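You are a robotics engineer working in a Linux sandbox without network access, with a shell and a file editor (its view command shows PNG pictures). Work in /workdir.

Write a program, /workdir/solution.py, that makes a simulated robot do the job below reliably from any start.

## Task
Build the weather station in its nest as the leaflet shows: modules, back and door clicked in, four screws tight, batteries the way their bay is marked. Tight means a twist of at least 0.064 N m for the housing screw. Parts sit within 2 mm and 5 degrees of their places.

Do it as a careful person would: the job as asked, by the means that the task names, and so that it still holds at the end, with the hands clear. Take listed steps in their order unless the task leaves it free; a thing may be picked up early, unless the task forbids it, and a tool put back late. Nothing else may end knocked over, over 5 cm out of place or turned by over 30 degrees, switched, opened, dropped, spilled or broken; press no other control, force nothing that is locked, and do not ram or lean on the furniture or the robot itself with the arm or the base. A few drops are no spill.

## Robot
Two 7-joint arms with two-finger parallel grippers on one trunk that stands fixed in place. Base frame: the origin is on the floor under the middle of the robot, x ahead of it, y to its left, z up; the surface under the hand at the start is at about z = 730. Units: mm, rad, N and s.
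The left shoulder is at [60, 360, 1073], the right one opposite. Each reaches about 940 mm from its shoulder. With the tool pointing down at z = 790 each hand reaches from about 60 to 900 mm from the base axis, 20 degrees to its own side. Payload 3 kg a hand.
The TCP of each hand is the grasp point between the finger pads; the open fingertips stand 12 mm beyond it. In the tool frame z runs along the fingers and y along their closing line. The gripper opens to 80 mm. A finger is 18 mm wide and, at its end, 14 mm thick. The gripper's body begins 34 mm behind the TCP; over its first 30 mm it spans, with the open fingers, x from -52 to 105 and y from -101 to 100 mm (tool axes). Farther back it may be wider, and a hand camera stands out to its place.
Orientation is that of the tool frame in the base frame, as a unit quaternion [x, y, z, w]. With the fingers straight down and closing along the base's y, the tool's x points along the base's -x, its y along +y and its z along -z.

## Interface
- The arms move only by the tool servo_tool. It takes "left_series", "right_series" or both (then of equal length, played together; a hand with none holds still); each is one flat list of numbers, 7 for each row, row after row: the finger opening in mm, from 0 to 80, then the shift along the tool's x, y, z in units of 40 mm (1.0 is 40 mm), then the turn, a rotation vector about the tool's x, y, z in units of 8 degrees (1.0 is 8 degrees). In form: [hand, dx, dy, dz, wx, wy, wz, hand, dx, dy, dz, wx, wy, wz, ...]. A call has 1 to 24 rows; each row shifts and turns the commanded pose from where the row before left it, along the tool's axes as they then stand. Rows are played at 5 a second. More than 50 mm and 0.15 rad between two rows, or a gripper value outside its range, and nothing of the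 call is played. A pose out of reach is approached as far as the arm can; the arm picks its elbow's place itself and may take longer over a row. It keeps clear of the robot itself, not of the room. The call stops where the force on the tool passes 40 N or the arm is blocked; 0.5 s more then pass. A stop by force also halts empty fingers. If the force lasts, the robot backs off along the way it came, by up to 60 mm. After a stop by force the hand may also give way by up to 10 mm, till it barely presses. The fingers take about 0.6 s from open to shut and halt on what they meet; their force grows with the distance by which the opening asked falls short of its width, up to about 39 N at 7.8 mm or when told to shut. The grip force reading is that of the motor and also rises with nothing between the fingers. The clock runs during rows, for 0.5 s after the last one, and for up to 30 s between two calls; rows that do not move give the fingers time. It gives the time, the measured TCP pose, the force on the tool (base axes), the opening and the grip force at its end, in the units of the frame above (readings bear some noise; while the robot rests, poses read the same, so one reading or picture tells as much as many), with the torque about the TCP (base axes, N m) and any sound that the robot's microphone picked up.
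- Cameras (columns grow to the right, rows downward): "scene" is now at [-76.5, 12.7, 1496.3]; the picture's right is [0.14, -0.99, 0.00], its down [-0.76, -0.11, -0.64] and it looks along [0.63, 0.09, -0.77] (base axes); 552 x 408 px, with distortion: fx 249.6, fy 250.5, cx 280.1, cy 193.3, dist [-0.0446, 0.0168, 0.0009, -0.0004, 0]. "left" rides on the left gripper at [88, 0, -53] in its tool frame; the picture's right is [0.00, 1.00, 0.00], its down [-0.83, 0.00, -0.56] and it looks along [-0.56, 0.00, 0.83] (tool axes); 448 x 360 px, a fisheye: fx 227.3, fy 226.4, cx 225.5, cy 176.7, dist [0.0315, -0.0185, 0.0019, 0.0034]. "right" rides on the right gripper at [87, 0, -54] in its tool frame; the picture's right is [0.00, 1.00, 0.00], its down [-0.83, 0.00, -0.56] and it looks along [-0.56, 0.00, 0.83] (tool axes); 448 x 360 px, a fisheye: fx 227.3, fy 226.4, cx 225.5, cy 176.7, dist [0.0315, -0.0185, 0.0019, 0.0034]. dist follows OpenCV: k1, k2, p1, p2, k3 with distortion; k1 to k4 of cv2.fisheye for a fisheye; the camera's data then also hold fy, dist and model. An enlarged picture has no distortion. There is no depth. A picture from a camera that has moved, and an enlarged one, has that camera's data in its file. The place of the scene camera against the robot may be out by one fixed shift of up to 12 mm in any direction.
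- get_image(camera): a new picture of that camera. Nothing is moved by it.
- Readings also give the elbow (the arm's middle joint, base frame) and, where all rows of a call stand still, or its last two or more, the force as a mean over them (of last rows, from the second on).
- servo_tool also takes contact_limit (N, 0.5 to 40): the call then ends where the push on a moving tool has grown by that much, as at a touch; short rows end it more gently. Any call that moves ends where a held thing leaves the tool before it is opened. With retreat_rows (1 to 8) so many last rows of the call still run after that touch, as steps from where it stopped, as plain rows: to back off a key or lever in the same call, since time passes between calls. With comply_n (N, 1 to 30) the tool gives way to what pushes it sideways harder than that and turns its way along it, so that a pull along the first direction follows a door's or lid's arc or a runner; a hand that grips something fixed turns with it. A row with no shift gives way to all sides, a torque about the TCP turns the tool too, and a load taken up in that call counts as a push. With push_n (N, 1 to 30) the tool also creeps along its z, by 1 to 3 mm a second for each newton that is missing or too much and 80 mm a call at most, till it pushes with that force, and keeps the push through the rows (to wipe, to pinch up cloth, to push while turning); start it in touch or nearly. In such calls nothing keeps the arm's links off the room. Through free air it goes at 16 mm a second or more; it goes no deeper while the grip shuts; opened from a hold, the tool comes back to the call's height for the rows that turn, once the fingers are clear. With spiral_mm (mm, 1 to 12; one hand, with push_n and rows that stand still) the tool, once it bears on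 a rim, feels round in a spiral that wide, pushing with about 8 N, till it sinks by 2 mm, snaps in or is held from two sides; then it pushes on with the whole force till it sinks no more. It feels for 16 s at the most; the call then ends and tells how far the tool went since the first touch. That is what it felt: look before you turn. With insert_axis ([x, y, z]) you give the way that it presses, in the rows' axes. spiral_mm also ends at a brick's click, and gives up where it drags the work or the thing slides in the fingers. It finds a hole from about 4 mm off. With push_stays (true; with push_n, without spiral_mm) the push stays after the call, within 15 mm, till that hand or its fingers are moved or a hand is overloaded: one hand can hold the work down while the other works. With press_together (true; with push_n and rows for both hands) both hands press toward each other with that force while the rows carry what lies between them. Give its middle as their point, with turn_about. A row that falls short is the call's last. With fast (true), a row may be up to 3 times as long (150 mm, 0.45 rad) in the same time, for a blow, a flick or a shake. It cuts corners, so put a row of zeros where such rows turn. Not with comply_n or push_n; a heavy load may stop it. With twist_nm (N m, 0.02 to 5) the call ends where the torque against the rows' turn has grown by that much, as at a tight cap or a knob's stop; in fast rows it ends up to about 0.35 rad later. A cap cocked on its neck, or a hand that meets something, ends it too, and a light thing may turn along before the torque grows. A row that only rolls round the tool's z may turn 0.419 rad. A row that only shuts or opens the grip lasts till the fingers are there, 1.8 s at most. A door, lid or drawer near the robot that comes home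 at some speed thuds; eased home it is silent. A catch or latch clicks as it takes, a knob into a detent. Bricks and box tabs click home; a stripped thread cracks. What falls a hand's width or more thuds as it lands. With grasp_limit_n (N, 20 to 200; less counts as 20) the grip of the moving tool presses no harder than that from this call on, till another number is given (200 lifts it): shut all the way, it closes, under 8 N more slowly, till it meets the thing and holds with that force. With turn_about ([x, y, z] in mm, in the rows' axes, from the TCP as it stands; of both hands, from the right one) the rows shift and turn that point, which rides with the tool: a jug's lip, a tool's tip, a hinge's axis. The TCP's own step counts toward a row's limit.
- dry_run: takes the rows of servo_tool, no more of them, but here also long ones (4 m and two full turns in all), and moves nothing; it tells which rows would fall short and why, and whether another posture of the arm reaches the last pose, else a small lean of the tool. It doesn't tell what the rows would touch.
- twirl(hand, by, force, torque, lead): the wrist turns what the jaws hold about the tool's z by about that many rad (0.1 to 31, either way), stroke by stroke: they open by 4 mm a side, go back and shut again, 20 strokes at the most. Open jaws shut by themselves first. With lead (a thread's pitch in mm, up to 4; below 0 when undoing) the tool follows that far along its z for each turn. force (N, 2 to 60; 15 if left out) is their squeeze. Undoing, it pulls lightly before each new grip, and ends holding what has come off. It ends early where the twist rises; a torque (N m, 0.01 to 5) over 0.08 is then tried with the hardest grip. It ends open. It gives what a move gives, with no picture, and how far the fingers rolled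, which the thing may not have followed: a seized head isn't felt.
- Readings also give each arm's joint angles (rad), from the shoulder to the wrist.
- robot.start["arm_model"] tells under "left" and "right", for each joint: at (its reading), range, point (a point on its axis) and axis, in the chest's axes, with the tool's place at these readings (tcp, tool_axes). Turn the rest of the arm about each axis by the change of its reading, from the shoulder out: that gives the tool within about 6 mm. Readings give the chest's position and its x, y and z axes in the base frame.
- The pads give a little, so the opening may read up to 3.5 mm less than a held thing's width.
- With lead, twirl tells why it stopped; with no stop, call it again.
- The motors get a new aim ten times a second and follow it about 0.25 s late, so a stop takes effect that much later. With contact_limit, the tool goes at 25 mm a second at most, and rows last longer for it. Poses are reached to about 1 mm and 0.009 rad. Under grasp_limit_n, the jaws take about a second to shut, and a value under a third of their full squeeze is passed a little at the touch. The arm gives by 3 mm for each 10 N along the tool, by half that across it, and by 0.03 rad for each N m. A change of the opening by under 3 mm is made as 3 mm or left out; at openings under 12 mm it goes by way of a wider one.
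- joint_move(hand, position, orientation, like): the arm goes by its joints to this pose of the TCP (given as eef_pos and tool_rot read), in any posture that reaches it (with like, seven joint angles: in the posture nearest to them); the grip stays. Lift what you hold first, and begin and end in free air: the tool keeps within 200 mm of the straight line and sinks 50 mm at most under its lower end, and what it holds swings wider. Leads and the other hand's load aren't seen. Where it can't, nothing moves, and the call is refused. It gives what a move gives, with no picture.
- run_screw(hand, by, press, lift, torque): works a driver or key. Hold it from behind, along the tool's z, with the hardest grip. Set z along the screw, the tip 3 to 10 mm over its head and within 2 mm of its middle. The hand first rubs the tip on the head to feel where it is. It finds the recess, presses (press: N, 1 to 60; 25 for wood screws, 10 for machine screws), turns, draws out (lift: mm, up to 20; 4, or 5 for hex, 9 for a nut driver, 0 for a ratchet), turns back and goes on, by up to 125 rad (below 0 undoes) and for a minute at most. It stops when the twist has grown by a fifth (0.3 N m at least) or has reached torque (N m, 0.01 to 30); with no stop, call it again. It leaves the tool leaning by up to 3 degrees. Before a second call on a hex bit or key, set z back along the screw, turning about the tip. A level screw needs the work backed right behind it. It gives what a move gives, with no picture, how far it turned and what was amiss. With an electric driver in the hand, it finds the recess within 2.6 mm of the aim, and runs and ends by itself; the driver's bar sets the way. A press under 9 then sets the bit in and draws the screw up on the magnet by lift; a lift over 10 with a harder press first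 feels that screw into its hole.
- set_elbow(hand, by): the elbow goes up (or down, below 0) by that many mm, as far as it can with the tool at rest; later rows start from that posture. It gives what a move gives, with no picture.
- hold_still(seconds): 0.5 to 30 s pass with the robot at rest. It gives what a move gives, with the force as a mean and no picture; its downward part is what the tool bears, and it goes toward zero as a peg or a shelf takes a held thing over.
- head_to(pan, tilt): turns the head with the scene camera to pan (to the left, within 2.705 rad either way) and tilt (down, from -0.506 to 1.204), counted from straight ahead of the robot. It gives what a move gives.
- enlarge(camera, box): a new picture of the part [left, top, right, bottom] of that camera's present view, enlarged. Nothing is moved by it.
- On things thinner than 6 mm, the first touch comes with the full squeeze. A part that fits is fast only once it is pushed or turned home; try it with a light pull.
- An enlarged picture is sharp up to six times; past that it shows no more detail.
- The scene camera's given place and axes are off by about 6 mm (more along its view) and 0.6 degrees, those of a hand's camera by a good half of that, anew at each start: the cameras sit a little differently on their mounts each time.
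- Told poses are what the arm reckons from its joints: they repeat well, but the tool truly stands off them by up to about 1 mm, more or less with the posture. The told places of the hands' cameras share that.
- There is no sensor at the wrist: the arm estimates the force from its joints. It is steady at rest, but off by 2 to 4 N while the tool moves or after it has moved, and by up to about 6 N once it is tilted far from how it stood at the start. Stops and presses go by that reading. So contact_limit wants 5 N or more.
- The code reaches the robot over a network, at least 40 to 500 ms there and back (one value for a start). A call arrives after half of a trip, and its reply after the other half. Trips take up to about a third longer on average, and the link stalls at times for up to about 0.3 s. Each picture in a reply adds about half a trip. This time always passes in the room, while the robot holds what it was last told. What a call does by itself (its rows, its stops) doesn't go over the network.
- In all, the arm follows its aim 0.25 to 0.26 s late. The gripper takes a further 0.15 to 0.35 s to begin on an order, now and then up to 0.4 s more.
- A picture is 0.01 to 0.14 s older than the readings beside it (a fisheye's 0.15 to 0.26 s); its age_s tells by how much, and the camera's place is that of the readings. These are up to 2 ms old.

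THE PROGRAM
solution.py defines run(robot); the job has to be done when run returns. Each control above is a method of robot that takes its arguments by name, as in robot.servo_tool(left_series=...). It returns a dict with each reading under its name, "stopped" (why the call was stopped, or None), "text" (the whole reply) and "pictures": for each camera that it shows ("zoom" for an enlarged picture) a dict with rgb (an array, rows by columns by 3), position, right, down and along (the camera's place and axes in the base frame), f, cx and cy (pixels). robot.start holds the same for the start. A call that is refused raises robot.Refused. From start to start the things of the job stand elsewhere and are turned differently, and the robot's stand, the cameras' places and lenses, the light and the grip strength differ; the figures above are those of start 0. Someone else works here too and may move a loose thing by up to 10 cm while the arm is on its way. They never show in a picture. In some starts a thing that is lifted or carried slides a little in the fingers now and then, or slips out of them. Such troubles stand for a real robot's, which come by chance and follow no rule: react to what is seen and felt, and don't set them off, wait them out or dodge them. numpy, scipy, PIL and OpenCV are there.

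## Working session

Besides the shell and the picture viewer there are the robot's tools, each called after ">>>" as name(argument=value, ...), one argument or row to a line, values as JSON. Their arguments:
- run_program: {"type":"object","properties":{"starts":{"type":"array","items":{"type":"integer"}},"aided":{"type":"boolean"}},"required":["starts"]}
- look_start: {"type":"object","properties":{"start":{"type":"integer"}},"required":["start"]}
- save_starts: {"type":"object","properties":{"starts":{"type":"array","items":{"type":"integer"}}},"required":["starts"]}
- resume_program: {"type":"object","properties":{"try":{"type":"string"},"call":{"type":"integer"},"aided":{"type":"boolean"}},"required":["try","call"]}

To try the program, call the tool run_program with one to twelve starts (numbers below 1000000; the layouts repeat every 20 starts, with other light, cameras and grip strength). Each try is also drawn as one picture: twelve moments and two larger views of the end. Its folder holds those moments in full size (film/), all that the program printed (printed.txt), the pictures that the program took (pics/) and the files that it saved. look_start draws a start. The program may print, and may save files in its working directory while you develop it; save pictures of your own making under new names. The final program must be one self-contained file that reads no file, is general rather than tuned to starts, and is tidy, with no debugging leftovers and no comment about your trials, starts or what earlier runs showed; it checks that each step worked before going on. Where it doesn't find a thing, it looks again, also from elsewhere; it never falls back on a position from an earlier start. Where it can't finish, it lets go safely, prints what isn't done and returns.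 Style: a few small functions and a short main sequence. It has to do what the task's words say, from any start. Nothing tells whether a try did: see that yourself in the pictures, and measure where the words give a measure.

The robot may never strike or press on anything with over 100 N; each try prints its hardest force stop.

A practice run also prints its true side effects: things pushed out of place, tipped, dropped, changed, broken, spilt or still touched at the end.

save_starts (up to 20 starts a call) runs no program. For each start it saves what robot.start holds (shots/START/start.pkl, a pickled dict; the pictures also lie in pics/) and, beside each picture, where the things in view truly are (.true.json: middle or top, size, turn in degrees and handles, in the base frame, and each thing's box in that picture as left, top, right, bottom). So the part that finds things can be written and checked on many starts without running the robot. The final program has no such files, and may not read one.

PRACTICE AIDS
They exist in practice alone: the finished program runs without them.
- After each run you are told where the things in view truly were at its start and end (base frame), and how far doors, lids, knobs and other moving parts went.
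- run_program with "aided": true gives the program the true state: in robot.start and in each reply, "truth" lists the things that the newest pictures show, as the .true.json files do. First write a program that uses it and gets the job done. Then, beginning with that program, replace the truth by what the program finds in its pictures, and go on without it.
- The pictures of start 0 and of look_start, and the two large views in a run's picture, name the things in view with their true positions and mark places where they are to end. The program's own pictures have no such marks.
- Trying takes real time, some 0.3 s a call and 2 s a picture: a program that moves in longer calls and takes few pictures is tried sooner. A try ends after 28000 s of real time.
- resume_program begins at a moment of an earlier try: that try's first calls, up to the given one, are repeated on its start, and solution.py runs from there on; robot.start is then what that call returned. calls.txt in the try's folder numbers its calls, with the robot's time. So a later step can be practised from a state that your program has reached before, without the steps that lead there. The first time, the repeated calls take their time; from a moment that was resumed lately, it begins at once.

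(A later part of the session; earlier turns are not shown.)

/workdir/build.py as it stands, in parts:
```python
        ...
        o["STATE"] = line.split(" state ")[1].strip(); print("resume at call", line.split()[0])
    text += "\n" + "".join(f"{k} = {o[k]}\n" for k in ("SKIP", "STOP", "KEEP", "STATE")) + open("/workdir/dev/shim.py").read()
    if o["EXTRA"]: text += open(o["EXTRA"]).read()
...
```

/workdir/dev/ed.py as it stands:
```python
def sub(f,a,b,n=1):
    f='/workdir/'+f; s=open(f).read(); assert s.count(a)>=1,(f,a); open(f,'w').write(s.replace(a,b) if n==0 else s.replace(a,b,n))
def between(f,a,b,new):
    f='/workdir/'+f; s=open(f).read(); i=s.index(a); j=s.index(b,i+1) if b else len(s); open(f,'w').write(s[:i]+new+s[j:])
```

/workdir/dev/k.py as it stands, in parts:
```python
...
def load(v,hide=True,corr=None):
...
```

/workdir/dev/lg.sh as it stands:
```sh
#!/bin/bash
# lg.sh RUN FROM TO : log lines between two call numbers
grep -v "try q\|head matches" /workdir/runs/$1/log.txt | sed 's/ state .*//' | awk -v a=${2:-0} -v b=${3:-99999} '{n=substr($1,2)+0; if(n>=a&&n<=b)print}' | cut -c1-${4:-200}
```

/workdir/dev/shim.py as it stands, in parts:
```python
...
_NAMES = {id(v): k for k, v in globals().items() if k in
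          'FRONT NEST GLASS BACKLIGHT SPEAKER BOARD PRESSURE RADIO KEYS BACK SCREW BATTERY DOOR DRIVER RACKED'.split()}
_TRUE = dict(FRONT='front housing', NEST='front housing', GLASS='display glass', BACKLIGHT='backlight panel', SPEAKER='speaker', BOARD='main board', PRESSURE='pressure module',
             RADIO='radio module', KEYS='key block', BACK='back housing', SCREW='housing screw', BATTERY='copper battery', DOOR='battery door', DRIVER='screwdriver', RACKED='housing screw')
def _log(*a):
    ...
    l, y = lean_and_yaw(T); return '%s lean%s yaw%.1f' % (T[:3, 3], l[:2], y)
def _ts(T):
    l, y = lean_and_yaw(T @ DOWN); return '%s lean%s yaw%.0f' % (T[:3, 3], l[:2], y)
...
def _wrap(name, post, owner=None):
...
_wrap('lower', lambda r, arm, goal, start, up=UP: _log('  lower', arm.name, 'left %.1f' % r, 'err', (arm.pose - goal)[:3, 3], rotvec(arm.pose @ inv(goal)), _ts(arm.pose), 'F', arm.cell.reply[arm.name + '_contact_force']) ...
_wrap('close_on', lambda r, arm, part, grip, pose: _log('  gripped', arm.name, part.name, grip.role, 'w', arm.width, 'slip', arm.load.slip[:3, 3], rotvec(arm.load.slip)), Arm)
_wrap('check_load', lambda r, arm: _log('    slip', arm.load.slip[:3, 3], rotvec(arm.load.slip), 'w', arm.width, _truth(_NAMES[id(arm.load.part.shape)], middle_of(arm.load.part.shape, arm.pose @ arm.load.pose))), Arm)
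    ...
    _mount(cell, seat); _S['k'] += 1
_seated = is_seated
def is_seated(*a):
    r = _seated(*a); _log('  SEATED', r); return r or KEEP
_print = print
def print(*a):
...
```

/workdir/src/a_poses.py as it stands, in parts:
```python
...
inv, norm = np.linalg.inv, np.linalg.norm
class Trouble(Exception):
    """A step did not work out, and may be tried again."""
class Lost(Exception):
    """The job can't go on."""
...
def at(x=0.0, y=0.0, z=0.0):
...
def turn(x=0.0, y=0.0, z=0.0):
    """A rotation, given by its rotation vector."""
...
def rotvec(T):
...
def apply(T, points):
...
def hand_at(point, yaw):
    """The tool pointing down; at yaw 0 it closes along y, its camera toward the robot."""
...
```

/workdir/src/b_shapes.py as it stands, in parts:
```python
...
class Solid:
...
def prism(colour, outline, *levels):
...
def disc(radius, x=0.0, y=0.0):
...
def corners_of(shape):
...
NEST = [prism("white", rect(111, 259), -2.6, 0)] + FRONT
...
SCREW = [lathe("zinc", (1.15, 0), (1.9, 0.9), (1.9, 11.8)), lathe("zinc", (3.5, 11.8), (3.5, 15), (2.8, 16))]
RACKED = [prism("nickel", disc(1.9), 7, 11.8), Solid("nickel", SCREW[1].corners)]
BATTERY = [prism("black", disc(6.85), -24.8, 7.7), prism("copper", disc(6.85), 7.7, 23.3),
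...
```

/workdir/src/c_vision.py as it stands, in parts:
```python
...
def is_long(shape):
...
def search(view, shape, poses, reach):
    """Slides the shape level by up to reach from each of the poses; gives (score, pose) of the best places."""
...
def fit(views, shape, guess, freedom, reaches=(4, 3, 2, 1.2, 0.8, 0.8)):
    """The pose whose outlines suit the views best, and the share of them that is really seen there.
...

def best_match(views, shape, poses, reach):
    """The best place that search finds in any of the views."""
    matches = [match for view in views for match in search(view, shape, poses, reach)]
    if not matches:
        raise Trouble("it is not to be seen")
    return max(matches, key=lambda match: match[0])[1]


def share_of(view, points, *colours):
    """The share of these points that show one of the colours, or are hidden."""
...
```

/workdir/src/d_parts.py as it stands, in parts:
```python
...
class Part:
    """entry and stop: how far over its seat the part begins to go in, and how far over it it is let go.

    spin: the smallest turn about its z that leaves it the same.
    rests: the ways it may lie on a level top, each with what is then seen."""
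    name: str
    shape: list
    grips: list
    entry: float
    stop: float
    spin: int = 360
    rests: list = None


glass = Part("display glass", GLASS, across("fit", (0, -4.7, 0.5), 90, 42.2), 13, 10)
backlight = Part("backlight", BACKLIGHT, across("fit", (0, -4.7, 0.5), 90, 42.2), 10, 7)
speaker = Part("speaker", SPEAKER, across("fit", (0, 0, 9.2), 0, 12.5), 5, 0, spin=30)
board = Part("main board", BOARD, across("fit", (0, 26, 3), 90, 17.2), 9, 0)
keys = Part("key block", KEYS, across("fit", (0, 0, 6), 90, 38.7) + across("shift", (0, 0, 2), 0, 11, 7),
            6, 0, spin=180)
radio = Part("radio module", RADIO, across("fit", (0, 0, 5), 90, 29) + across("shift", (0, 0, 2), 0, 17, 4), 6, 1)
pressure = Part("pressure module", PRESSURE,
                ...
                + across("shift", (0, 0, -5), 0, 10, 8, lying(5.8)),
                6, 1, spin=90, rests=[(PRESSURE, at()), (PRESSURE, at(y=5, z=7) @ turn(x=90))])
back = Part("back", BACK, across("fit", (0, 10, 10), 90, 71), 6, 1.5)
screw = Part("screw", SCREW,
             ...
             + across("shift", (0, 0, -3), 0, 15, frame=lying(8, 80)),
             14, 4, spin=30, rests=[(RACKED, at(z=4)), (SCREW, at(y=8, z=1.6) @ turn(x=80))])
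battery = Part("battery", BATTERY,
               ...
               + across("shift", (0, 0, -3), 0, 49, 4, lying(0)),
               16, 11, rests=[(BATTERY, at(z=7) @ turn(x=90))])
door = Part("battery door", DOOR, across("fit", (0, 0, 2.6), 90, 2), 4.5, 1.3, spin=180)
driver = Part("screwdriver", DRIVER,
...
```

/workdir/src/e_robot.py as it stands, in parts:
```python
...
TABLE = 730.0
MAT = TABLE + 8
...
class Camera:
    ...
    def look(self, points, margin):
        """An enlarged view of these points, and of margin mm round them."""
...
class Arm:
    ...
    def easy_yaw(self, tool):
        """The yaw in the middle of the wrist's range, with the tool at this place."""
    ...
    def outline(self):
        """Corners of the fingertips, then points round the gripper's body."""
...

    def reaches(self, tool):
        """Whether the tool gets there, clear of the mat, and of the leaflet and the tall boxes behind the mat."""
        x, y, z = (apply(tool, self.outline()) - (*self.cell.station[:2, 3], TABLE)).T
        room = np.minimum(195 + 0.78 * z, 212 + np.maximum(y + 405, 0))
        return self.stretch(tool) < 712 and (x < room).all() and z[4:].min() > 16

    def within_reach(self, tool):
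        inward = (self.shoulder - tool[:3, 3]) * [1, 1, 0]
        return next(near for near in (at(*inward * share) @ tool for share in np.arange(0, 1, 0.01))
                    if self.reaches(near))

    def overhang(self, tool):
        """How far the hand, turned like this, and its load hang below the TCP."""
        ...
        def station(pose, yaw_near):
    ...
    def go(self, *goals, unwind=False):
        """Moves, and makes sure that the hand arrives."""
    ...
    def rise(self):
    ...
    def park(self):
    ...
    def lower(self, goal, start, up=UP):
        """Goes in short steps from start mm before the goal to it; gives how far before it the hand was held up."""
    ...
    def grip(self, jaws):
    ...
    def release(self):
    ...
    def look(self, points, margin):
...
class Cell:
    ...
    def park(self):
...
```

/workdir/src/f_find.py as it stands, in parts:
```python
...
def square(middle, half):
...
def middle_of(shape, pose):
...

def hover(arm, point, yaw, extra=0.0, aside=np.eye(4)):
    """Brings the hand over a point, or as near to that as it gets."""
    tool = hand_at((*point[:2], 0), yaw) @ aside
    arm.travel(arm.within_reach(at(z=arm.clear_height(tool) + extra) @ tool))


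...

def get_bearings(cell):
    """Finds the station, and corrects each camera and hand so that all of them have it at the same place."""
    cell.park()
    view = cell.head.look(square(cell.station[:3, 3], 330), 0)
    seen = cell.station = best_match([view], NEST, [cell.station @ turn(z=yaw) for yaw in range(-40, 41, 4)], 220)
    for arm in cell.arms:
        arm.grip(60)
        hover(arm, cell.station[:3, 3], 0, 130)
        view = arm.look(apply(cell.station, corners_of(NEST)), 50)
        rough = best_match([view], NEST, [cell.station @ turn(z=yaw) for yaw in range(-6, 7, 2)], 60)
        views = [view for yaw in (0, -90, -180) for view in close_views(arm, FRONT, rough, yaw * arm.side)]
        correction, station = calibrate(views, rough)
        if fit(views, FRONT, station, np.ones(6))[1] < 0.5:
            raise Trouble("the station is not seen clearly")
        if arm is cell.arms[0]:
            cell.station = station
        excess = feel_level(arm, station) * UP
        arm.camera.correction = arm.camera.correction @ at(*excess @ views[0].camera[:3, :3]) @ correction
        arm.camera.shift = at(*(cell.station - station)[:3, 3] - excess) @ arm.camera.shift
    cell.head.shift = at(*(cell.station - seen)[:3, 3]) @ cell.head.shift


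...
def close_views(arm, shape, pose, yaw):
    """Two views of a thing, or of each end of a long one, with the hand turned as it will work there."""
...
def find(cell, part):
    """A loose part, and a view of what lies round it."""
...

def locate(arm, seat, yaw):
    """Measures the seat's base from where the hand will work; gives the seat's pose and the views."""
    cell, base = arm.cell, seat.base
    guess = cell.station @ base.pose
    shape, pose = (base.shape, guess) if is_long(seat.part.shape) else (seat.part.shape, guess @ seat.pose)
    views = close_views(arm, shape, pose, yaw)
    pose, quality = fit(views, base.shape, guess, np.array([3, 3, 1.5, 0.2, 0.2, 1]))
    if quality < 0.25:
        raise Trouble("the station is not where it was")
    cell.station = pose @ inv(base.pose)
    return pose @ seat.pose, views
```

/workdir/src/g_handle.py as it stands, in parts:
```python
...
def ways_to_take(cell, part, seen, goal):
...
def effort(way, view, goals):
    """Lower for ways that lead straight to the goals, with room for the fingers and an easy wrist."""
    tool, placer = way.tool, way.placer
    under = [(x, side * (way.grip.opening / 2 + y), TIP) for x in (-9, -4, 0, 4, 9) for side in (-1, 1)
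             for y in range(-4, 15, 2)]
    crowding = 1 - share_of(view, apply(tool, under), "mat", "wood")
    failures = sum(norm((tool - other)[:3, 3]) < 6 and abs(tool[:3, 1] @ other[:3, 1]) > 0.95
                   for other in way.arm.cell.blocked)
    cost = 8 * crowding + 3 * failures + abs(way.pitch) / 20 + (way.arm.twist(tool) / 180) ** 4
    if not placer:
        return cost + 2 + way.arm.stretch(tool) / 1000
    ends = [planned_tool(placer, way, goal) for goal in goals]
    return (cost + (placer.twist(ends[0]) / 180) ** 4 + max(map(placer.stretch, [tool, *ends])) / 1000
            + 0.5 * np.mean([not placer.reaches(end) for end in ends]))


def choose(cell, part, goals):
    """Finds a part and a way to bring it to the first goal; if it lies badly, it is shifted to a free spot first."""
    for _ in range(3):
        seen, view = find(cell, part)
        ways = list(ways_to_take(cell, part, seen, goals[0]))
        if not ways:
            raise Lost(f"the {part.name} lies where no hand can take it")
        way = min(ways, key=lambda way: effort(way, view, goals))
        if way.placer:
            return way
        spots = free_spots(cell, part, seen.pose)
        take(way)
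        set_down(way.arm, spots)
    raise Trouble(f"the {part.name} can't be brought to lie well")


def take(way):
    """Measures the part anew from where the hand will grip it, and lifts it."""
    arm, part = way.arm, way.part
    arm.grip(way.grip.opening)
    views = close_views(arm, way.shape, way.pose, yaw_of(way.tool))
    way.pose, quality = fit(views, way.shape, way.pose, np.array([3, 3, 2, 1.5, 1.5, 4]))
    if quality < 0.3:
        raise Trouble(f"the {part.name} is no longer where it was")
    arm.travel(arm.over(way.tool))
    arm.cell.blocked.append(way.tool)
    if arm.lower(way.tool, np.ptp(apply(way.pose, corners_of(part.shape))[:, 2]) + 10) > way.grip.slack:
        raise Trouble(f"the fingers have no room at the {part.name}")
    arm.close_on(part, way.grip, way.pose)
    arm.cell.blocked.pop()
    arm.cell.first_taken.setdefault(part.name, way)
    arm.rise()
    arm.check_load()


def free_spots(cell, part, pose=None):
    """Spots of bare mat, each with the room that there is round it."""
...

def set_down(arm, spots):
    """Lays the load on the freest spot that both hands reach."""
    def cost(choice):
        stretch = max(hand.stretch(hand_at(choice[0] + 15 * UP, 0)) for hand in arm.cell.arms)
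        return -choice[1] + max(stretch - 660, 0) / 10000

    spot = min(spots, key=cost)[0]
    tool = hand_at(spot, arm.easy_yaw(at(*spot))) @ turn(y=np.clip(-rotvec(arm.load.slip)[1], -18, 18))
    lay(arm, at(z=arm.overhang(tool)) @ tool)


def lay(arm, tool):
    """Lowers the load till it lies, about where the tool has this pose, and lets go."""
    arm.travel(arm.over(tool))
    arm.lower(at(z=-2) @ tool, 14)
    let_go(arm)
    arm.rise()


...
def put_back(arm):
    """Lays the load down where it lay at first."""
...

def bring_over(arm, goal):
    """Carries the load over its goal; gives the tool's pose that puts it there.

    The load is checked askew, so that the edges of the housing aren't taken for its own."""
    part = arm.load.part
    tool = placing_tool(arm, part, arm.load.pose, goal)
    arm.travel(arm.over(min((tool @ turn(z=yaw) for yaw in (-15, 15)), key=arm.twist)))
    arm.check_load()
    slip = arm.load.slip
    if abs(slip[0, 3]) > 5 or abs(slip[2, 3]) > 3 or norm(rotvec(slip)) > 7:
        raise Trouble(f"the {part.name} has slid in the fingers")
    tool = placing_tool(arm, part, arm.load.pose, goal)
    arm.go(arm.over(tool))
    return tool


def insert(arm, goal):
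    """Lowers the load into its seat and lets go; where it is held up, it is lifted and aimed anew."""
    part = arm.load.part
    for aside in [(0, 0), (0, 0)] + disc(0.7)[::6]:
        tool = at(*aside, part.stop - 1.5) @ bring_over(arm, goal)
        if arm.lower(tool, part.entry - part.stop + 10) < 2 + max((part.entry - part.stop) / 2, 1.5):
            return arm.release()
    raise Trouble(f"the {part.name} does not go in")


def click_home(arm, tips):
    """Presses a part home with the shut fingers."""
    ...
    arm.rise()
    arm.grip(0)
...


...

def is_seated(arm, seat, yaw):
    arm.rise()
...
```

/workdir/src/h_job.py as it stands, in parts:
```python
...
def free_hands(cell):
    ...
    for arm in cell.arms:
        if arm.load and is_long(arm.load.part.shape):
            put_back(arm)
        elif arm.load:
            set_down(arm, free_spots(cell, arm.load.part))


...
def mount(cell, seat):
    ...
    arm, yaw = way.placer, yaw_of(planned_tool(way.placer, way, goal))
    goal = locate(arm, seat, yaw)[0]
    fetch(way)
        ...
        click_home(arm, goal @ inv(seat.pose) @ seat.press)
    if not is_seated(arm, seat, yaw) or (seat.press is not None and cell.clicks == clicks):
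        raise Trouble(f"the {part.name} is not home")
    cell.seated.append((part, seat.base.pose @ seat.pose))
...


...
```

```bash
cd /workdir && for s in 201 202 208; do echo == $s; grep -v "try q\|matches" runs/051_start$s/log.txt | sed 's/ state .*//' | awk '/MOUNT 6/{c=1} /MOUNT 7/{c=0} c>=1' | grep -v "fit check\|servo_tool [a-z]* [0-9]\|locate\|MOUNT" | cut -c1-185; done
```

```text
== 201
#487 581s   identify right PRESSURE s0.47 q0.91 [ 789.1 -194.8  737. ] lean[-6.4 89.5] yaw94.8 TRUE d=[0.8 0.6 0. ] yaw163.0 tilt90
#492 592s  TAKE pressure module pass right pitch 0 placer left twist 54 stretch 665
#498 605s   fit take PRESSURE q0.96 moved [ 0.   0.  -0.2] [-0.7 -0.2 -0.8] [ 789.1 -194.7  736.8] lean[-5.2 89.5] yaw93.4 TRUE d=[ 0.9  0.7 -0.2] yaw163.0 tilt90
#507 615s   lower right left 6.3 err [ 0.2 -0.1  6.3] [0.1 0.3 0. ] [ 783.9 -195.1  750.1] lean[0.1 0.3] yaw3 F [1.4, -2.0, -0.1]
#507 615s PRINT Trying again: the fingers have no room at the pressure module.
#514 624s   identify right PRESSURE s0.48 q0.91 [ 789.4 -194.8  736.5] lean[-6.3 89.6] yaw94.6 TRUE d=[ 1.1  0.6 -0.5] yaw163.0 tilt90
#516 629s  TAKE pressure module shift right pitch -10 placer None twist 54 stretch 643
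#521 636s   fit take PRESSURE q0.94 moved [-0.1  0.   0.2] [-0.3 -0.2 -0.1] [ 789.3 -194.8  736.6] lean[-6.2 89.5] yaw94.3 TRUE d=[ 1.   0.6 -0.3] yaw163.0 tilt90
#530 647s   lower right left 0.5 err [0.8 0.3 0.5] [-0.2  0.1  0. ] [ 792.7 -194.3  745.6] lean[ 0.5 -9.9] yaw4 F [1.6, -0.8, -0.8]
#531 648s   gripped right pressure module shift w 13.5 slip [1.1 0.  1.9] [-0.   9.6  0. ]
#533 649s     slip [1.2 0.  1.4] [-0.1 11.6  0.1] w 13.5 TRUE d=[0.2 0.1 0. ] yaw90.0 tilt90
#541 661s   lower right left 2.8 err [ 0.2 -0.   2.8] [-0.   0.2  0.2] [469.2 248.9 753.5] lean[11.4  2.5] yaw101 F [0.8, -1.9, 1.4]
#551 678s   identify left PRESSURE s0.40 q0.90 [469.7 245.6 744.2] lean[-88.8 -16. ] yaw-169.9 TRUE d=[-0.3  0.3 -0.8] yaw-80.0 tilt90
#556 686s  TAKE pressure module pass right pitch 0 placer left twist 0 stretch 650
#562 699s   fit take PRESSURE q1.00 moved [-0.2 -0.3  0.7] [0.3 0.2 0.6] [469.6 245.3 744.9] lean[-88.3 -16.9] yaw-169.1 TRUE d=[-0.5 -0.  -0.1] yaw-80.0 tilt90
#571 709s   lower right left -0.2 err [-0.1 -0.  -0.2] [-0.2 -0.3  0.1] [470.6 239.9 751.7] lean[-0.2 -0.3] yaw101 F [2.1, -1.1, -0.7]
#572 710s   gripped right pressure module pass w 13.2 slip [0.2 0.  0.1] [ 0.  -0.3  0. ]
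#574 712s     slip [-0.3 -0.  -0.3] [-0.  -0.8 -0. ] w 13.2 TRUE d=[-0.3 -0.3 -0. ] yaw-169.0 tilt90
#585 730s   lower left left -0.8 err [ 0.5 -0.2 -0.8] [ 0.4  0.  -0.2] [449.8  -0.7 951.2] lean[ 0.5 -0.2] yaw-90 F [0.5, -1.6, -1.2]
#586 731s   gripped left pressure module fit w 13.2 slip [ 0.1  0.  -0.9] [ 0.  -0.4  0. ]
#592 743s     slip [0.2 0.1 0. ] [ 0.  -0.3  0. ] w 13.2 TRUE d=[ 0.5 -0.9 -0.6] yaw-75.0 tilt1
#600 752s   lower left left 1.4 err [ 0.6 -0.6  1.5] [0. 0. 0.] [619.5  14.2 777.3] lean[ 0.1 -0.1] yaw-90 F [-0.6, -0.8, -0.9]
#610 762s   lower left left 1.6 err [ 0.6 -0.5  1.7] [-0.2 -0.3  0.2] [619.6  14.5 784.5] lean[-0.4 -0.4] yaw-90 F [-0.4, -1.2, 0.7]
#617 771s   fit is_seated PRESSURE q0.71 moved [0.  0.1 0.8] [1.  0.  0.7] [619.2  15.3 759.8] lean[ 0.8 -0.1] yaw0.7 TRUE d=[0.2 0.2 0.5] yaw-89.0 tilt0
#617 771s   SEATED True
== 202
#535 648s   identify right PRESSURE s0.37 q0.91 [ 373.7 -386.6  738.2] lean[90.7  2. ] yaw1.6 TRUE d=[-0.2 -0.4  1.2] yaw-179.0 tilt90
#540 658s  TAKE pressure module pass right pitch 0 placer left twist 130 stretch 256
#546 670s   fit take PRESSURE q0.74 moved [ 0.4 -0.  -0.8] [ 1.3  0.5 -0.2] [ 374.1 -386.6  737.6] lean[92.   1.8] yaw0.9 TRUE d=[ 0.2 -0.4  0.4] yaw-179.0 tilt90
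#554 680s     servo_tool right  [374.1, -380.1, 750.2] F [0.9, -1.0, -1.3] stops so far: 1, the hardest at 40 N | stopped in row 2 (right hand): the force on the tool passed its limit a
#554 680s PRINT Trying again: the right hand was stopped: stopped in row 2 (right hand): the force on the tool passed its limit at 40 N (the readings are from after the stop); the comma
#561 691s   identify right PRESSURE s0.37 q0.92 [ 373.8 -386.6  737.7] lean[90.5  1.8] yaw1.0 TRUE d=[-0.1 -0.4  0.6] yaw-179.0 tilt90
#563 694s  TAKE pressure module shift right pitch 0 placer None twist 38 stretch 258
#568 700s   fit take PRESSURE q0.89 moved [ 0.1 -0.2 -0.3] [-0.5  0.1  0.1] [ 373.9 -386.8  737.4] lean[90.  2.] yaw1.0 TRUE d=[ 0.  -0.6  0.4] yaw-179.0 tilt90
#576 709s     servo_tool right  [374.0, -392.5, 749.9] F [1.9, -1.3, -0.2] stops so far: 2, the hardest at 40 N | stopped in row 2 (right hand): the force on the tool passed its limit a
#576 709s PRINT Trying again: the right hand was stopped: stopped in row 2 (right hand): the force on the tool passed its limit at 40 N (the readings are from after the stop); the comma
#583 719s   identify right PRESSURE s0.38 q0.86 [ 373.6 -386.5  738.5] lean[90.3  1.2] yaw1.0 TRUE d=[-0.3 -0.2  1.5] yaw-179.0 tilt90
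#585 722s  TAKE pressure module shift right pitch 0 placer None twist 51 stretch 257
#590 729s   fit take PRESSURE q0.82 moved [ 0.5 -0.6 -1. ] [-0.  -0.   0.6] [ 374.1 -387.   737.4] lean[90.3  2.2] yaw1.6 TRUE d=[ 0.2 -0.8  0.4] yaw-179.0 tilt90
#599 740s   lower right left 6.0 err [-0.7 -0.2  6. ] [-0.3 -0.  -0. ] [ 373.5 -391.8  750.4] lean[-0.3 -0. ] yaw91 F [-1.7, -3.8, 0.7]
#600 741s   gripped right pressure module shift w 13.1 slip [-0.2  0.   6. ] [ 0.  -0.6  0. ]
#602 743s     slip [-0.4  0.3  6. ] [-0.  -0.7  0.2] w 13.1 TRUE d=[-0.6 -0.6  0.6] yaw-179.0 tilt90
#610 755s   lower right left 2.5 err [-0.2 -0.3  2.3] [-0.2  0.1  0. ] [369.  199.1 758.1] lean[-0.8 -0.1] yaw106 F [1.1, -0.2, 1.4]
#619 771s   identify left PRESSURE s0.37 q0.90 [368.3 203.9 744.8] lean[86.3 26.4] yaw18.6 TRUE d=[ 0.  -0.6 -0.2] yaw-164.0 tilt90
#624 782s  TAKE pressure module pass left pitch 0 placer right twist 2 stretch 278
#630 793s   fit take PRESSURE q0.98 moved [ 0. -0. -0.] [-0.3  0.5  0.2] [368.3 203.9 744.8] lean[86.1 26.6] yaw18.2 TRUE d=[ 0.  -0.6 -0.2] yaw-164.0 tilt90
#639 803s   lower left left -0.5 err [-0.6 -0.1 -0.5] [-0.2  0.3  0.1] [366.2 209.1 751.3] lean[-0.2  0.3] yaw-73 F [0.1, -2.0, 0.3]
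#640 805s   gripped left pressure module pass w 13.3 slip [-0.1  0.  -0.6] [0.  0.2 0. ]
#642 806s     slip [-0.3  0.  -1. ] [-0.1  0.9  0.1] w 13.3 TRUE d=[0.8 0.1 0.1] yaw-165.0 tilt90
#653 825s   lower right left -0.0 err [ 0.3  0.3 -0. ] [-0.2  0.  -0.4] [449.4  -0.1 952.9] lean[-0.2 -0.1] yaw90 F [1.5, -1.5, -0.3]
#654 826s   gripped right pressure module fit w 13.1 slip [0.3 0.  0.1] [ 0.  -0.1  0. ]
#660 837s     slip [0.5 0.2 0.6] [ 0.1  0.9 -0.1] w 13.1 TRUE d=[-0.5 -0.2  0.5] yaw166.0 tilt2
#668 846s   lower right left 1.7 err [0.1 0.3 1.9] [-0.   0.1 -0.2] [519.8 -34.1 779.1] lean[0.6 0.1] yaw90 F [-1.1, -1.5, 1.3]
#678 858s   lower right left 1.3 err [0.2 0.2 1.2] [ 0.   0.2 -0. ] [519.7 -34.5 784.9] lean[-0.2  0.1] yaw90 F [-0.3, -3.9, 1.2]
#687 868s   fit is_seated PRESSURE q0.68 moved [-0.  -0.1 -0.1] [-0.   0.3  0. ] [519.5 -35.4 759.8] lean[-0.4  0.1] yaw0.0 TRUE d=[ 0.6 -0.4  0.6] yaw180.0 tilt0
#687 868s   SEATED True
== 208
#561 829s   identify right PRESSURE s0.34 q0.91 [ 504.6 -492.6  737.1] lean[89.  17.3] yaw12.9 TRUE d=[-0.3  0.8 -0. ] yaw100.0 tilt90
#566 841s  TAKE pressure module pass right pitch 0 placer left twist 108 stretch 393
#572 856s   fit take PRESSURE q0.96 moved [-0.  -0.1  0.3] [-1.1  1.2  0.3] [ 504.5 -492.7  737.3] lean[88.1 17.7] yaw11.8 TRUE d=[-0.4  0.7  0.3] yaw100.0 tilt90
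#581 868s   lower right left 5.9 err [ 0.2 -0.2  5.9] [-0.2 -0.1  0.1] [ 503.6 -487.4  750.2] lean[-0.2 -0.1] yaw-79 F [-2.2, 0.2, 2.6]
#581 868s PRINT Trying again: the fingers have no room at the pressure module.
#588 880s   identify right PRESSURE s0.35 q0.94 [ 504.7 -492.5  737.1] lean[88.5 17.4] yaw12.6 TRUE d=[-0.2  0.9  0. ] yaw100.0 tilt90
#590 884s  TAKE pressure module shift right pitch 0 placer None twist 73 stretch 397
#595 892s   fit take PRESSURE q0.91 moved [-0.2 -0.  -0.1] [-0.4  1.3  0.6] [ 504.4 -492.5  736.9] lean[88.2 18.2] yaw11.7 TRUE d=[-0.4  0.9 -0.1] yaw100.0 tilt90
#604 904s   lower right left 6.3 err [0.3 0.2 6.5] [-0.1 -0.1 -0.1] [ 505.7 -496.8  750.4] lean[-0.1 -0.1] yaw102 F [0.8, -0.2, 1.9]
#605 906s   gripped right pressure module shift w 13.0 slip [0.1 0.  6.4] [ 0.  -0.2  0. ]
#607 907s     slip [-0.   0.   6.1] [-0.  -0.3  0. ] w 13.0 TRUE d=[-0.   0.1 -0.4] yaw55.0 tilt90
#608 912s     servo_tool right  [628.8, 41.6, 812.9] F [-0.1, 1.1, -0.3] right hand out of reach, approached as far as the arm can: row 14 (row 14: joint 1 at its end (1 is at the shoul
#609 913s     servo_tool right  [629.0, 42.5, 813.5] F [-0.5, 1.3, -0.6] right hand out of reach, approached as far as the arm can: row 1 (row 1: joint 1, 2 at its end (1 is at the shou
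#610 914s     servo_tool right  [629.0, 42.5, 813.5] F [-0.6, 1.2, -0.5] right hand out of reach, approached as far as the arm can: row 1 (row 1: joint 1, 2 at its end (1 is at the shou
#610 914s PRINT Trying again: the right hand fell short of its aim.
#611 915s     servo_tool right  [630.2, 40.7, 931.7] F [-0.6, 0.8, 0.1] right hand out of reach, approached as far as the arm can: row 4 (row 4: joint 1 at its end (1 is at the shoulder
#620 934s   lower right left 5.5 err [0.4 0.3 5.5] [-0.  -0.  -0.1] [667.6 102.1 761.3] lean[-0.3  0. ] yaw82 F [-0.6, 0.1, -0.9]
#629 953s   identify left PRESSURE s0.35 q0.90 [667.7 106.7 745.6] lean[ 89.2 -13.1] yaw-8.7 TRUE d=[-0.2 -0.   0.6] yaw82.0 tilt90
#634 965s  TAKE pressure module pass left pitch 0 placer right twist 31 stretch 580
#640 978s   fit take PRESSURE q0.99 moved [ 0.3 -0.1 -0.5] [ 0.1 -0.6  0.9] [667.9 106.6 745.1] lean[ 89.5 -11.8] yaw-7.3 TRUE d=[ 0.1 -0.1  0.1] yaw82.0 tilt90
#649 990s   lower left left 0.1 err [0.4 0.1 0.1] [-0.1 -0.1 -0.2] [669.  112.2 752.2] lean[-0.1 -0.1] yaw-98 F [-0.8, 2.0, 0.8]
#650 992s   gripped left pressure module pass w 13.0 slip [-0.4  0.   0.1] [0.  0.4 0. ]
#652 994s     slip [-0.2  0.  -0.7] [-0.1  1.4  0.1] w 13.0 TRUE d=[0.  0.5 0.5] yaw-14.0 tilt90
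#663 1014s   lower right left -0.5 err [ 0.5  0.4 -0.5] [-0.2 -0.1 -0.1] [450.6   0.7 952.8] lean[ 0.  -0.3] yaw90 F [0.0, -0.4, 0.5]
#664 1016s   gripped right pressure module fit w 13.0 slip [ 0.5  0.  -0.5] [-0.  -0.2  0. ]
#670 1029s     slip [ 0.7  0.  -0.4] [-0.   1.1  0. ] w 13.0 TRUE d=[ 0.5 -0.2 -0.2] yaw75.0 tilt2
#678 1040s   lower right left 1.7 err [ 0.1 -0.1  1.8] [ 0.   0.  -0.3] [ 668.3 -131.8  777.6] lean[ 1.1 -0.1] yaw90 F [-0.4, -0.5, 0.1]
#688 1053s   lower right left 1.0 err [-0.1  0.1  1.1] [ 0.3  0.  -0.2] [ 668.  -132.1  784.5] lean[ 0.2 -0.1] yaw90 F [-0.7, 0.5, 0.3]
#697 1066s   fit is_seated PRESSURE q0.68 moved [ 0.1 -0.2  0.1] [ 0.   0.3 -0.1] [ 668.6 -132.5  759.4] lean[-0.   0.2] yaw0.2 TRUE d=[-0.4  0.5  0.1] yaw90.0 tilt0
#697 1066s   SEATED True
```

```bash
cd /workdir && python3 - <<'E'
import re,glob,collections
R=collections.defaultdict(list)
for f in sorted(glob.glob('runs/051*/log.txt')+glob.glob('runs/046*/log.txt')):
    L=[l for l in open(f) if 'try q' not in l]; part=None; seq=[]
    for i,l in enumerate(L):
        if ' MOUNT ' in l: part=' '.join(l.split(' state')[0].split()[4:]); seq=[]; R[part].append(seq)
        if '  lower ' in l and '    slip' in L[i-1]:
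            m=re.search(r'left (-?[\d.]+) err \[([^\]]*)\]',l); e=m[2].split(); seq.append('%s'%(m[1]))
for p in R: print(p,' | '.join(','.join(s) for s in R[p] if s))
E
grep -n "^60[5-9] \|^61[01] " runs/051_start208/calls.txt | cut -c1-200; dev/lg.sh 051_start208 608 611 420; python3 - <<'E'
import pickle
s=pickle.load(open('/workdir/shots/0/start.pkl','rb'))
for j in s['arm_model']['right']['joints'] if 'joints' in s['arm_model']['right'] else [s['arm_model']['right']]: print(j)
E
```

```text
display glass 2.8 | 3.2 | 2.4 | 3.4 | 1.8 | 2.1 | 2.0 | 2.0 | 2.5 | 2.1
backlight 3.6 | 2.8 | 2.3 | 2.6 | 1.7 | 1.6 | 1.4 | 1.8 | 1.6 | 1.6
speaker 5.9,2.7 | 2.4 | 2.6 | 8.5,5.3,5.1,1.4 | 3.2 | 5.7,2.5 | 2.8 | 2.6 | 5.2,2.7
main board 1.9 | 1.6 | 1.7 | 1.7 | 1.5 | 2.1 | 2.0 | 1.8 | 1.5
key block 1.9 | 1.8 | 2.7,3.8 | 1.4 | 2.3 | 1.9 | 1.8 | 1.7,1.9 | 1.4
radio module 2.0,1.2 | 1.5 | 0.6 | 4.1 | 1.5 | 1.5 | 1.3 | 0.9 | 1.9 | 1.2 | 2.0 | 3.5,2.1 | 1.6,2.1
pressure module 2.0 | 2.8,-0.8,1.4 | 2.5,-0.0,1.7 | -0.5,1.7
back 3.1 | 0.9 | 1.4 | 1.4
605:605 905.5 s servo_tool
606:606 907.1 s servo_tool
607:607 907.5 s enlarge
608:608 911.6 s servo_tool
609:609 912.6 s servo_tool
610:610 913.7 s servo_tool
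611:611 915.3 s servo_tool
#608 912s     servo_tool right  [628.8, 41.6, 812.9] F [-0.1, 1.1, -0.3] right hand out of reach, approached as far as the arm can: row 14 (row 14: joint 1 at its end (1 is at the shoulder); short by 17.0 mm and 0.0 rad)
#609 913s     servo_tool right  [629.0, 42.5, 813.5] F [-0.5, 1.3, -0.6] right hand out of reach, approached as far as the arm can: row 1 (row 1: joint 1, 2 at its end (1 is at the shoulder); short by 30.0 mm and 0.017 rad)
#610 914s     servo_tool right  [629.0, 42.5, 813.5] F [-0.6, 1.2, -0.5] right hand out of reach, approached as far as the arm can: row 1 (row 1: joint 1, 2 at its end (1 is at the shoulder); short by 30.0 mm and 0.017 rad)
#610 914s PRINT Trying again: the right hand fell short of its aim.
#611 915s     servo_tool right  [630.2, 40.7, 931.7] F [-0.6, 0.8, 0.1] right hand out of reach, approached as far as the arm can: row 4 (row 4: joint 1 at its end (1 is at the shoulder); short by 18.0 mm and 0.0 rad)
{'at': [0.28711, -0.17296, 0.09721, 2.33141, 0.02094, 0.98297, 0.37176], 'range': [[-2.86234, 2.86234], [-1.72788, 1.72788], [-2.86234, 2.86234], [0.10472, 3.03687], [-2.86234, 2.86234], [-0.57596, 3.12414], [-3.64774, 2.07694]], 'point': [[60.0, -360.0, 0.0], [60.0, -360.0, 0.0], [7.8, -375.4, 311.3], [83.1, -344.8, 325.4], [422.8, -210.6, 181.0], [422.8, -210.6, 181.0], [504.7, -178.6, 73.9]], 'axis': [[0.0, 0.0, 1.0], [-0.2832, 0.9591, 0.0], [-0.1651, -0.0488, 0.9851], [-0.3736, 0.9274, -0.0167], [0.7751, 0.3022, -0.5549], [-0.3629, 0.9318, 0.0007], [-0.0006, 0.0005, -1.0]], 'slides': [False, False, False, False, False, False, False], 'tcp': [504.7, -178.5, -26.1], 'tool_axes': [[-1.0, 0.0003, 0.0006], [0.0003, 1.0, 0.0005], [-0.0006, 0.0005, -1.0]]}
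```

```bash
cd /workdir && python3 - <<'E'
import sys; sys.path.insert(0,'dev')
from ed import *
e='src/e_robot.py'
between(e,'    def reaches(','    def within_reach(','''    def reaches(self, tool):
        """Whether the tool gets there, clear of the mat, the walls, and the leaflet and tall boxes behind the mat."""
        x, y, z = (apply(tool, self.outline()) - (*self.cell.station[:2, 3], TABLE)).T
        room = np.minimum(195 + 0.78 * z, 212 + np.maximum(y + 405, 0))
        return self.stretch(tool) < 712 and (x < room).all() and abs(y + 40).max() < 650 and z[4:].min() > 16

''')
sub(e,'''        inward = (self.shoulder - tool[:3, 3]) * [1, 1, 0]
''','''        inward = (self.shoulder / [0.2, 2, 1] - tool[:3, 3]) * [1, 1, 0]
''')
d='src/d_parts.py'
sub(d,'''    """entry and stop: how far over its seat the part begins to go in, and how far over it it is let go.

    spin:''','''    """stop: how far over its seat the part is let go; slack: how much higher it may be held up and yet be in.

    spin:''')
sub(d,'''    entry: float
    stop: float
''','''    stop: float
    slack: float
''')
sub(d,'42.2), 13, 10)','42.2), 10, 1.7)'); sub(d,'42.2), 10, 7)','42.2), 7, 1.7)'); sub(d,'12.5), 5, 0, spin','12.5), 0, 2.1, spin')
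sub(d,'17.2), 9, 0)','17.2), 0, 2)'); sub(d,'6, 0, spin=180','0, 1.7, spin=180'); sub(d,'17, 4), 6, 1)','17, 4), 1, 1.4)')
sub(d,'6, 1, spin=90','1, 1.4, spin=90'); sub(d,'71), 6, 1.5)','71), 1.5, 0.9)'); sub(d,'14, 4, spin=30','4, 3.5, spin=30')
sub(d,'16, 11, rests','11, 2.5, rests'); sub(d,'4.5, 1.3, spin','1.3, 1.5, spin')
g='src/g_handle.py'
between(g,'def insert(','def click_home(','''def insert(arm, goal):
    """Lowers the load into its seat and lets go; where it is held up, it is lifted and aimed anew."""
    part = arm.load.part
    for aside in [(0, 0)] * 3 + disc(0.7)[::6]:
        if arm.lower(at(*aside, part.stop - 1.5) @ bring_over(arm, goal), 16) - 1.5 < part.slack:
            return arm.release()
    raise Trouble(f"the {part.name} does not go in")


''')
between(g,'def is_seated(',None,'''def offset_from_seat(arm, part, goal, yaw):
    """How far the part is seen to lie from its goal, in mm; it must be there, and lie square."""
    arm.rise()
    arm.grip(50)
    pose, quality = fit(close_views(arm, part.shape, goal, yaw), part.shape, goal, np.array([2, 2, 1.5, 1, 1, 2]))
    if quality < 0.25 or norm(rotvec(inv(goal) @ pose)) > 4:
        raise Trouble(f"the {part.name} is not in its seat")
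    return middle_of(part.shape, pose) - middle_of(part.shape, goal)
''')
sub(g,'''    crowding = 1 - share_of(view, apply(tool, under), "mat", "wood")
''','''    beside_mat = apply(way.pose, corners_of(way.shape))[:, 2].min() < MAT - 4
    crowding = 1 - share_of(view, apply(tool, under), *["wood"] if beside_mat else ["wood", "mat"])
''')
between(g,'def choose(','def take(','''def choose(cell, part, goals):
    """Finds a part and a way to bring it to the first goal; if it lies badly, it is laid down elsewhere first."""
    for _ in range(4):
        seen, view = find(cell, part)
        ways = list(ways_to_take(cell, part, seen, goals[0]))
        if not ways:
            raise Lost(f"the {part.name} lies where no hand can take it")
        way = min(ways, key=lambda way: effort(way, view, goals))
        if way.placer and not in_nest(cell, seen.middle):
            return way
        spots = free_spots(cell, part, seen.pose)
        take(way)
        lay_aside(way.arm, spots)
    raise Trouble(f"the {part.name} can't be brought to lie well")


''')
between(g,'def set_down(','def lay(','''def set_down(arm, spots):
    """Lays the load on the freest spot that both hands reach."""
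    def tool_at(spot):
        tool = hand_at(spot, arm.easy_yaw(at(*spot))) @ turn(y=np.clip(-rotvec(arm.load.slip)[1], -18, 18))
        return at(z=arm.overhang(tool)) @ tool

    def cost(choice):
        stretch = max(hand.stretch(tool_at(choice[0])) for hand in arm.cell.arms)
        return -choice[1] + max(stretch - 600, 0) / 10000 + (stretch > 690)

    lay(arm, tool_at(min(spots, key=cost)[0]))


''')
sub(g,'''def bring_over(''','''def lay_aside(arm, spots=None):
    """Long things go back where they came from, small ones onto a free spot."""
    if is_long(arm.load.part.shape) and arm.cell.first_taken[arm.load.part.name].placer:
        put_back(arm)
    else:
        set_down(arm, spots or free_spots(arm.cell, arm.load.part))


def bring_over(''')
f='src/f_find.py'
sub(f,'''def get_bearings(cell):
    """Finds the station, and corrects each camera and hand so that all of them have it at the same place."""
    cell.park()
    view = cell.head.look(square(cell.station[:3, 3], 330), 0)
    seen = cell.station = best_match([view], NEST, [cell.station @ turn(z=yaw) for yaw in range(-40, 41, 4)], 220)
''','''def spot_station(cell):
    cell.park()
    view = cell.head.look(square(cell.station[:3, 3], 330), 0)
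    return best_match(view, NEST, [cell.station @ turn(z=yaw) for yaw in range(-40, 41, 4)], 220)


def get_bearings(cell):
    """Finds the station, and corrects each camera and hand so that all of them have it at the same place."""
    seen = cell.station = spot_station(cell)
''')
sub(f,'best_match([view], NEST','best_match(view, NEST')
sub('src/c_vision.py','''def best_match(views, shape, poses, reach):
    """The best place that search finds in any of the views."""
    matches = [match for view in views for match in search(view, shape, poses, reach)]
    if not matches:''','''def best_match(view, shape, poses, reach):
    if not (matches := search(view, shape, poses, reach)):''')
sub(f,'''def hover(''','''def in_nest(cell, point):
    return (abs(apply(inv(cell.station), point)[:2]) < (50, 125)).all()


def hover(''')
sub(f,'''; gives the seat's pose and the views."""''','''; gives the seat's pose."""''')
sub(f,'''    if quality < 0.25:
        raise Trouble("the station is not where it was")
    cell.station = pose @ inv(base.pose)
    return pose @ seat.pose, views''','''    if quality < 0.3:
        cell.station = spot_station(cell)
        raise Trouble("the station is not where it was")
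    cell.station = pose @ inv(base.pose)
    return pose @ seat.pose''')
h='src/h_job.py'
sub(h,'''        if arm.load and is_long(arm.load.part.shape):
            put_back(arm)
        elif arm.load:
            set_down(arm, free_spots(cell, arm.load.part))
''','''        if arm.load:
            lay_aside(arm)
''')
sub(h,'locate(arm, seat, yaw)[0]','locate(arm, seat, yaw)')
sub(h,'''    if not is_seated(arm, seat, yaw) or (seat.press is not None and cell.clicks == clicks):
''','''    offset = offset_from_seat(arm, part, goal, yaw)
    if norm(offset[:2]) > 2.5 or offset[2] > (6 if part is screw else 1.8) or (seat.press is not None and cell.clicks == clicks):
''')
s='dev/shim.py'
between(s,'_seated = is_seated','_print = print','')
sub(s,"_wrap('close_on'","_wrap('travel', lambda r, arm, goal: abs(arm.cell.reply[arm.name + '_joint angles'][2]) > .9 and _log('  POSTURE', arm.name, _ts(arm.pose), arm.cell.reply[arm.name + '_joint angles'], arm.cell.reply[arm.name + '_elbow']), Arm)\n_wrap('close_on'")
sub(s,"def _ts(T):","def _ts(T):",1)
E
python3 build.py dev && cd dev && python3 - <<'E'
from k import *
print('ok')
E
```

```text
1428 lines
ok
```

```bash
cd /workdir && python3 - <<'E'
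import sys; sys.path.insert(0,'dev')
from ed import *
sub('src/e_robot.py','self.shoulder / [0.2, 2, 1] - tool','self.shoulder - tool')
sub('src/g_handle.py','''    pose, quality = fit(close_views(arm, part.shape, goal, yaw), part.shape, goal, np.array([2, 2, 1.5, 1, 1, 2]))
''','''    shape = RACKED[1:] if part is screw else part.shape
    pose, quality = fit(close_views(arm, shape, goal, yaw), shape, goal, np.array([2, 2, 1.5, 1, 1, 2]))
''')
sub('src/g_handle.py','RACKED[1:]','SCREW_HEAD')
sub('src/g_handle.py','return middle_of(part.shape, pose) - middle_of(part.shape, goal)','return middle_of(shape, pose) - middle_of(shape, goal)')
sub('src/b_shapes.py','RACKED = [prism("nickel", disc(1.9), 7, 11.8), Solid("nickel", SCREW[1].corners)]','''SCREW_HEAD = [Solid("nickel", SCREW[1].corners)]
RACKED = [prism("nickel", disc(1.9), 7, 11.8)] + SCREW_HEAD''')
sub('dev/shim.py',"DRIVER RACKED'","DRIVER RACKED SCREW_HEAD'"); sub('dev/shim.py',"RACKED='housing screw'","RACKED='housing screw', SCREW_HEAD='housing screw'")
E
python3 build.py dev
```

```text
1430 lines
```

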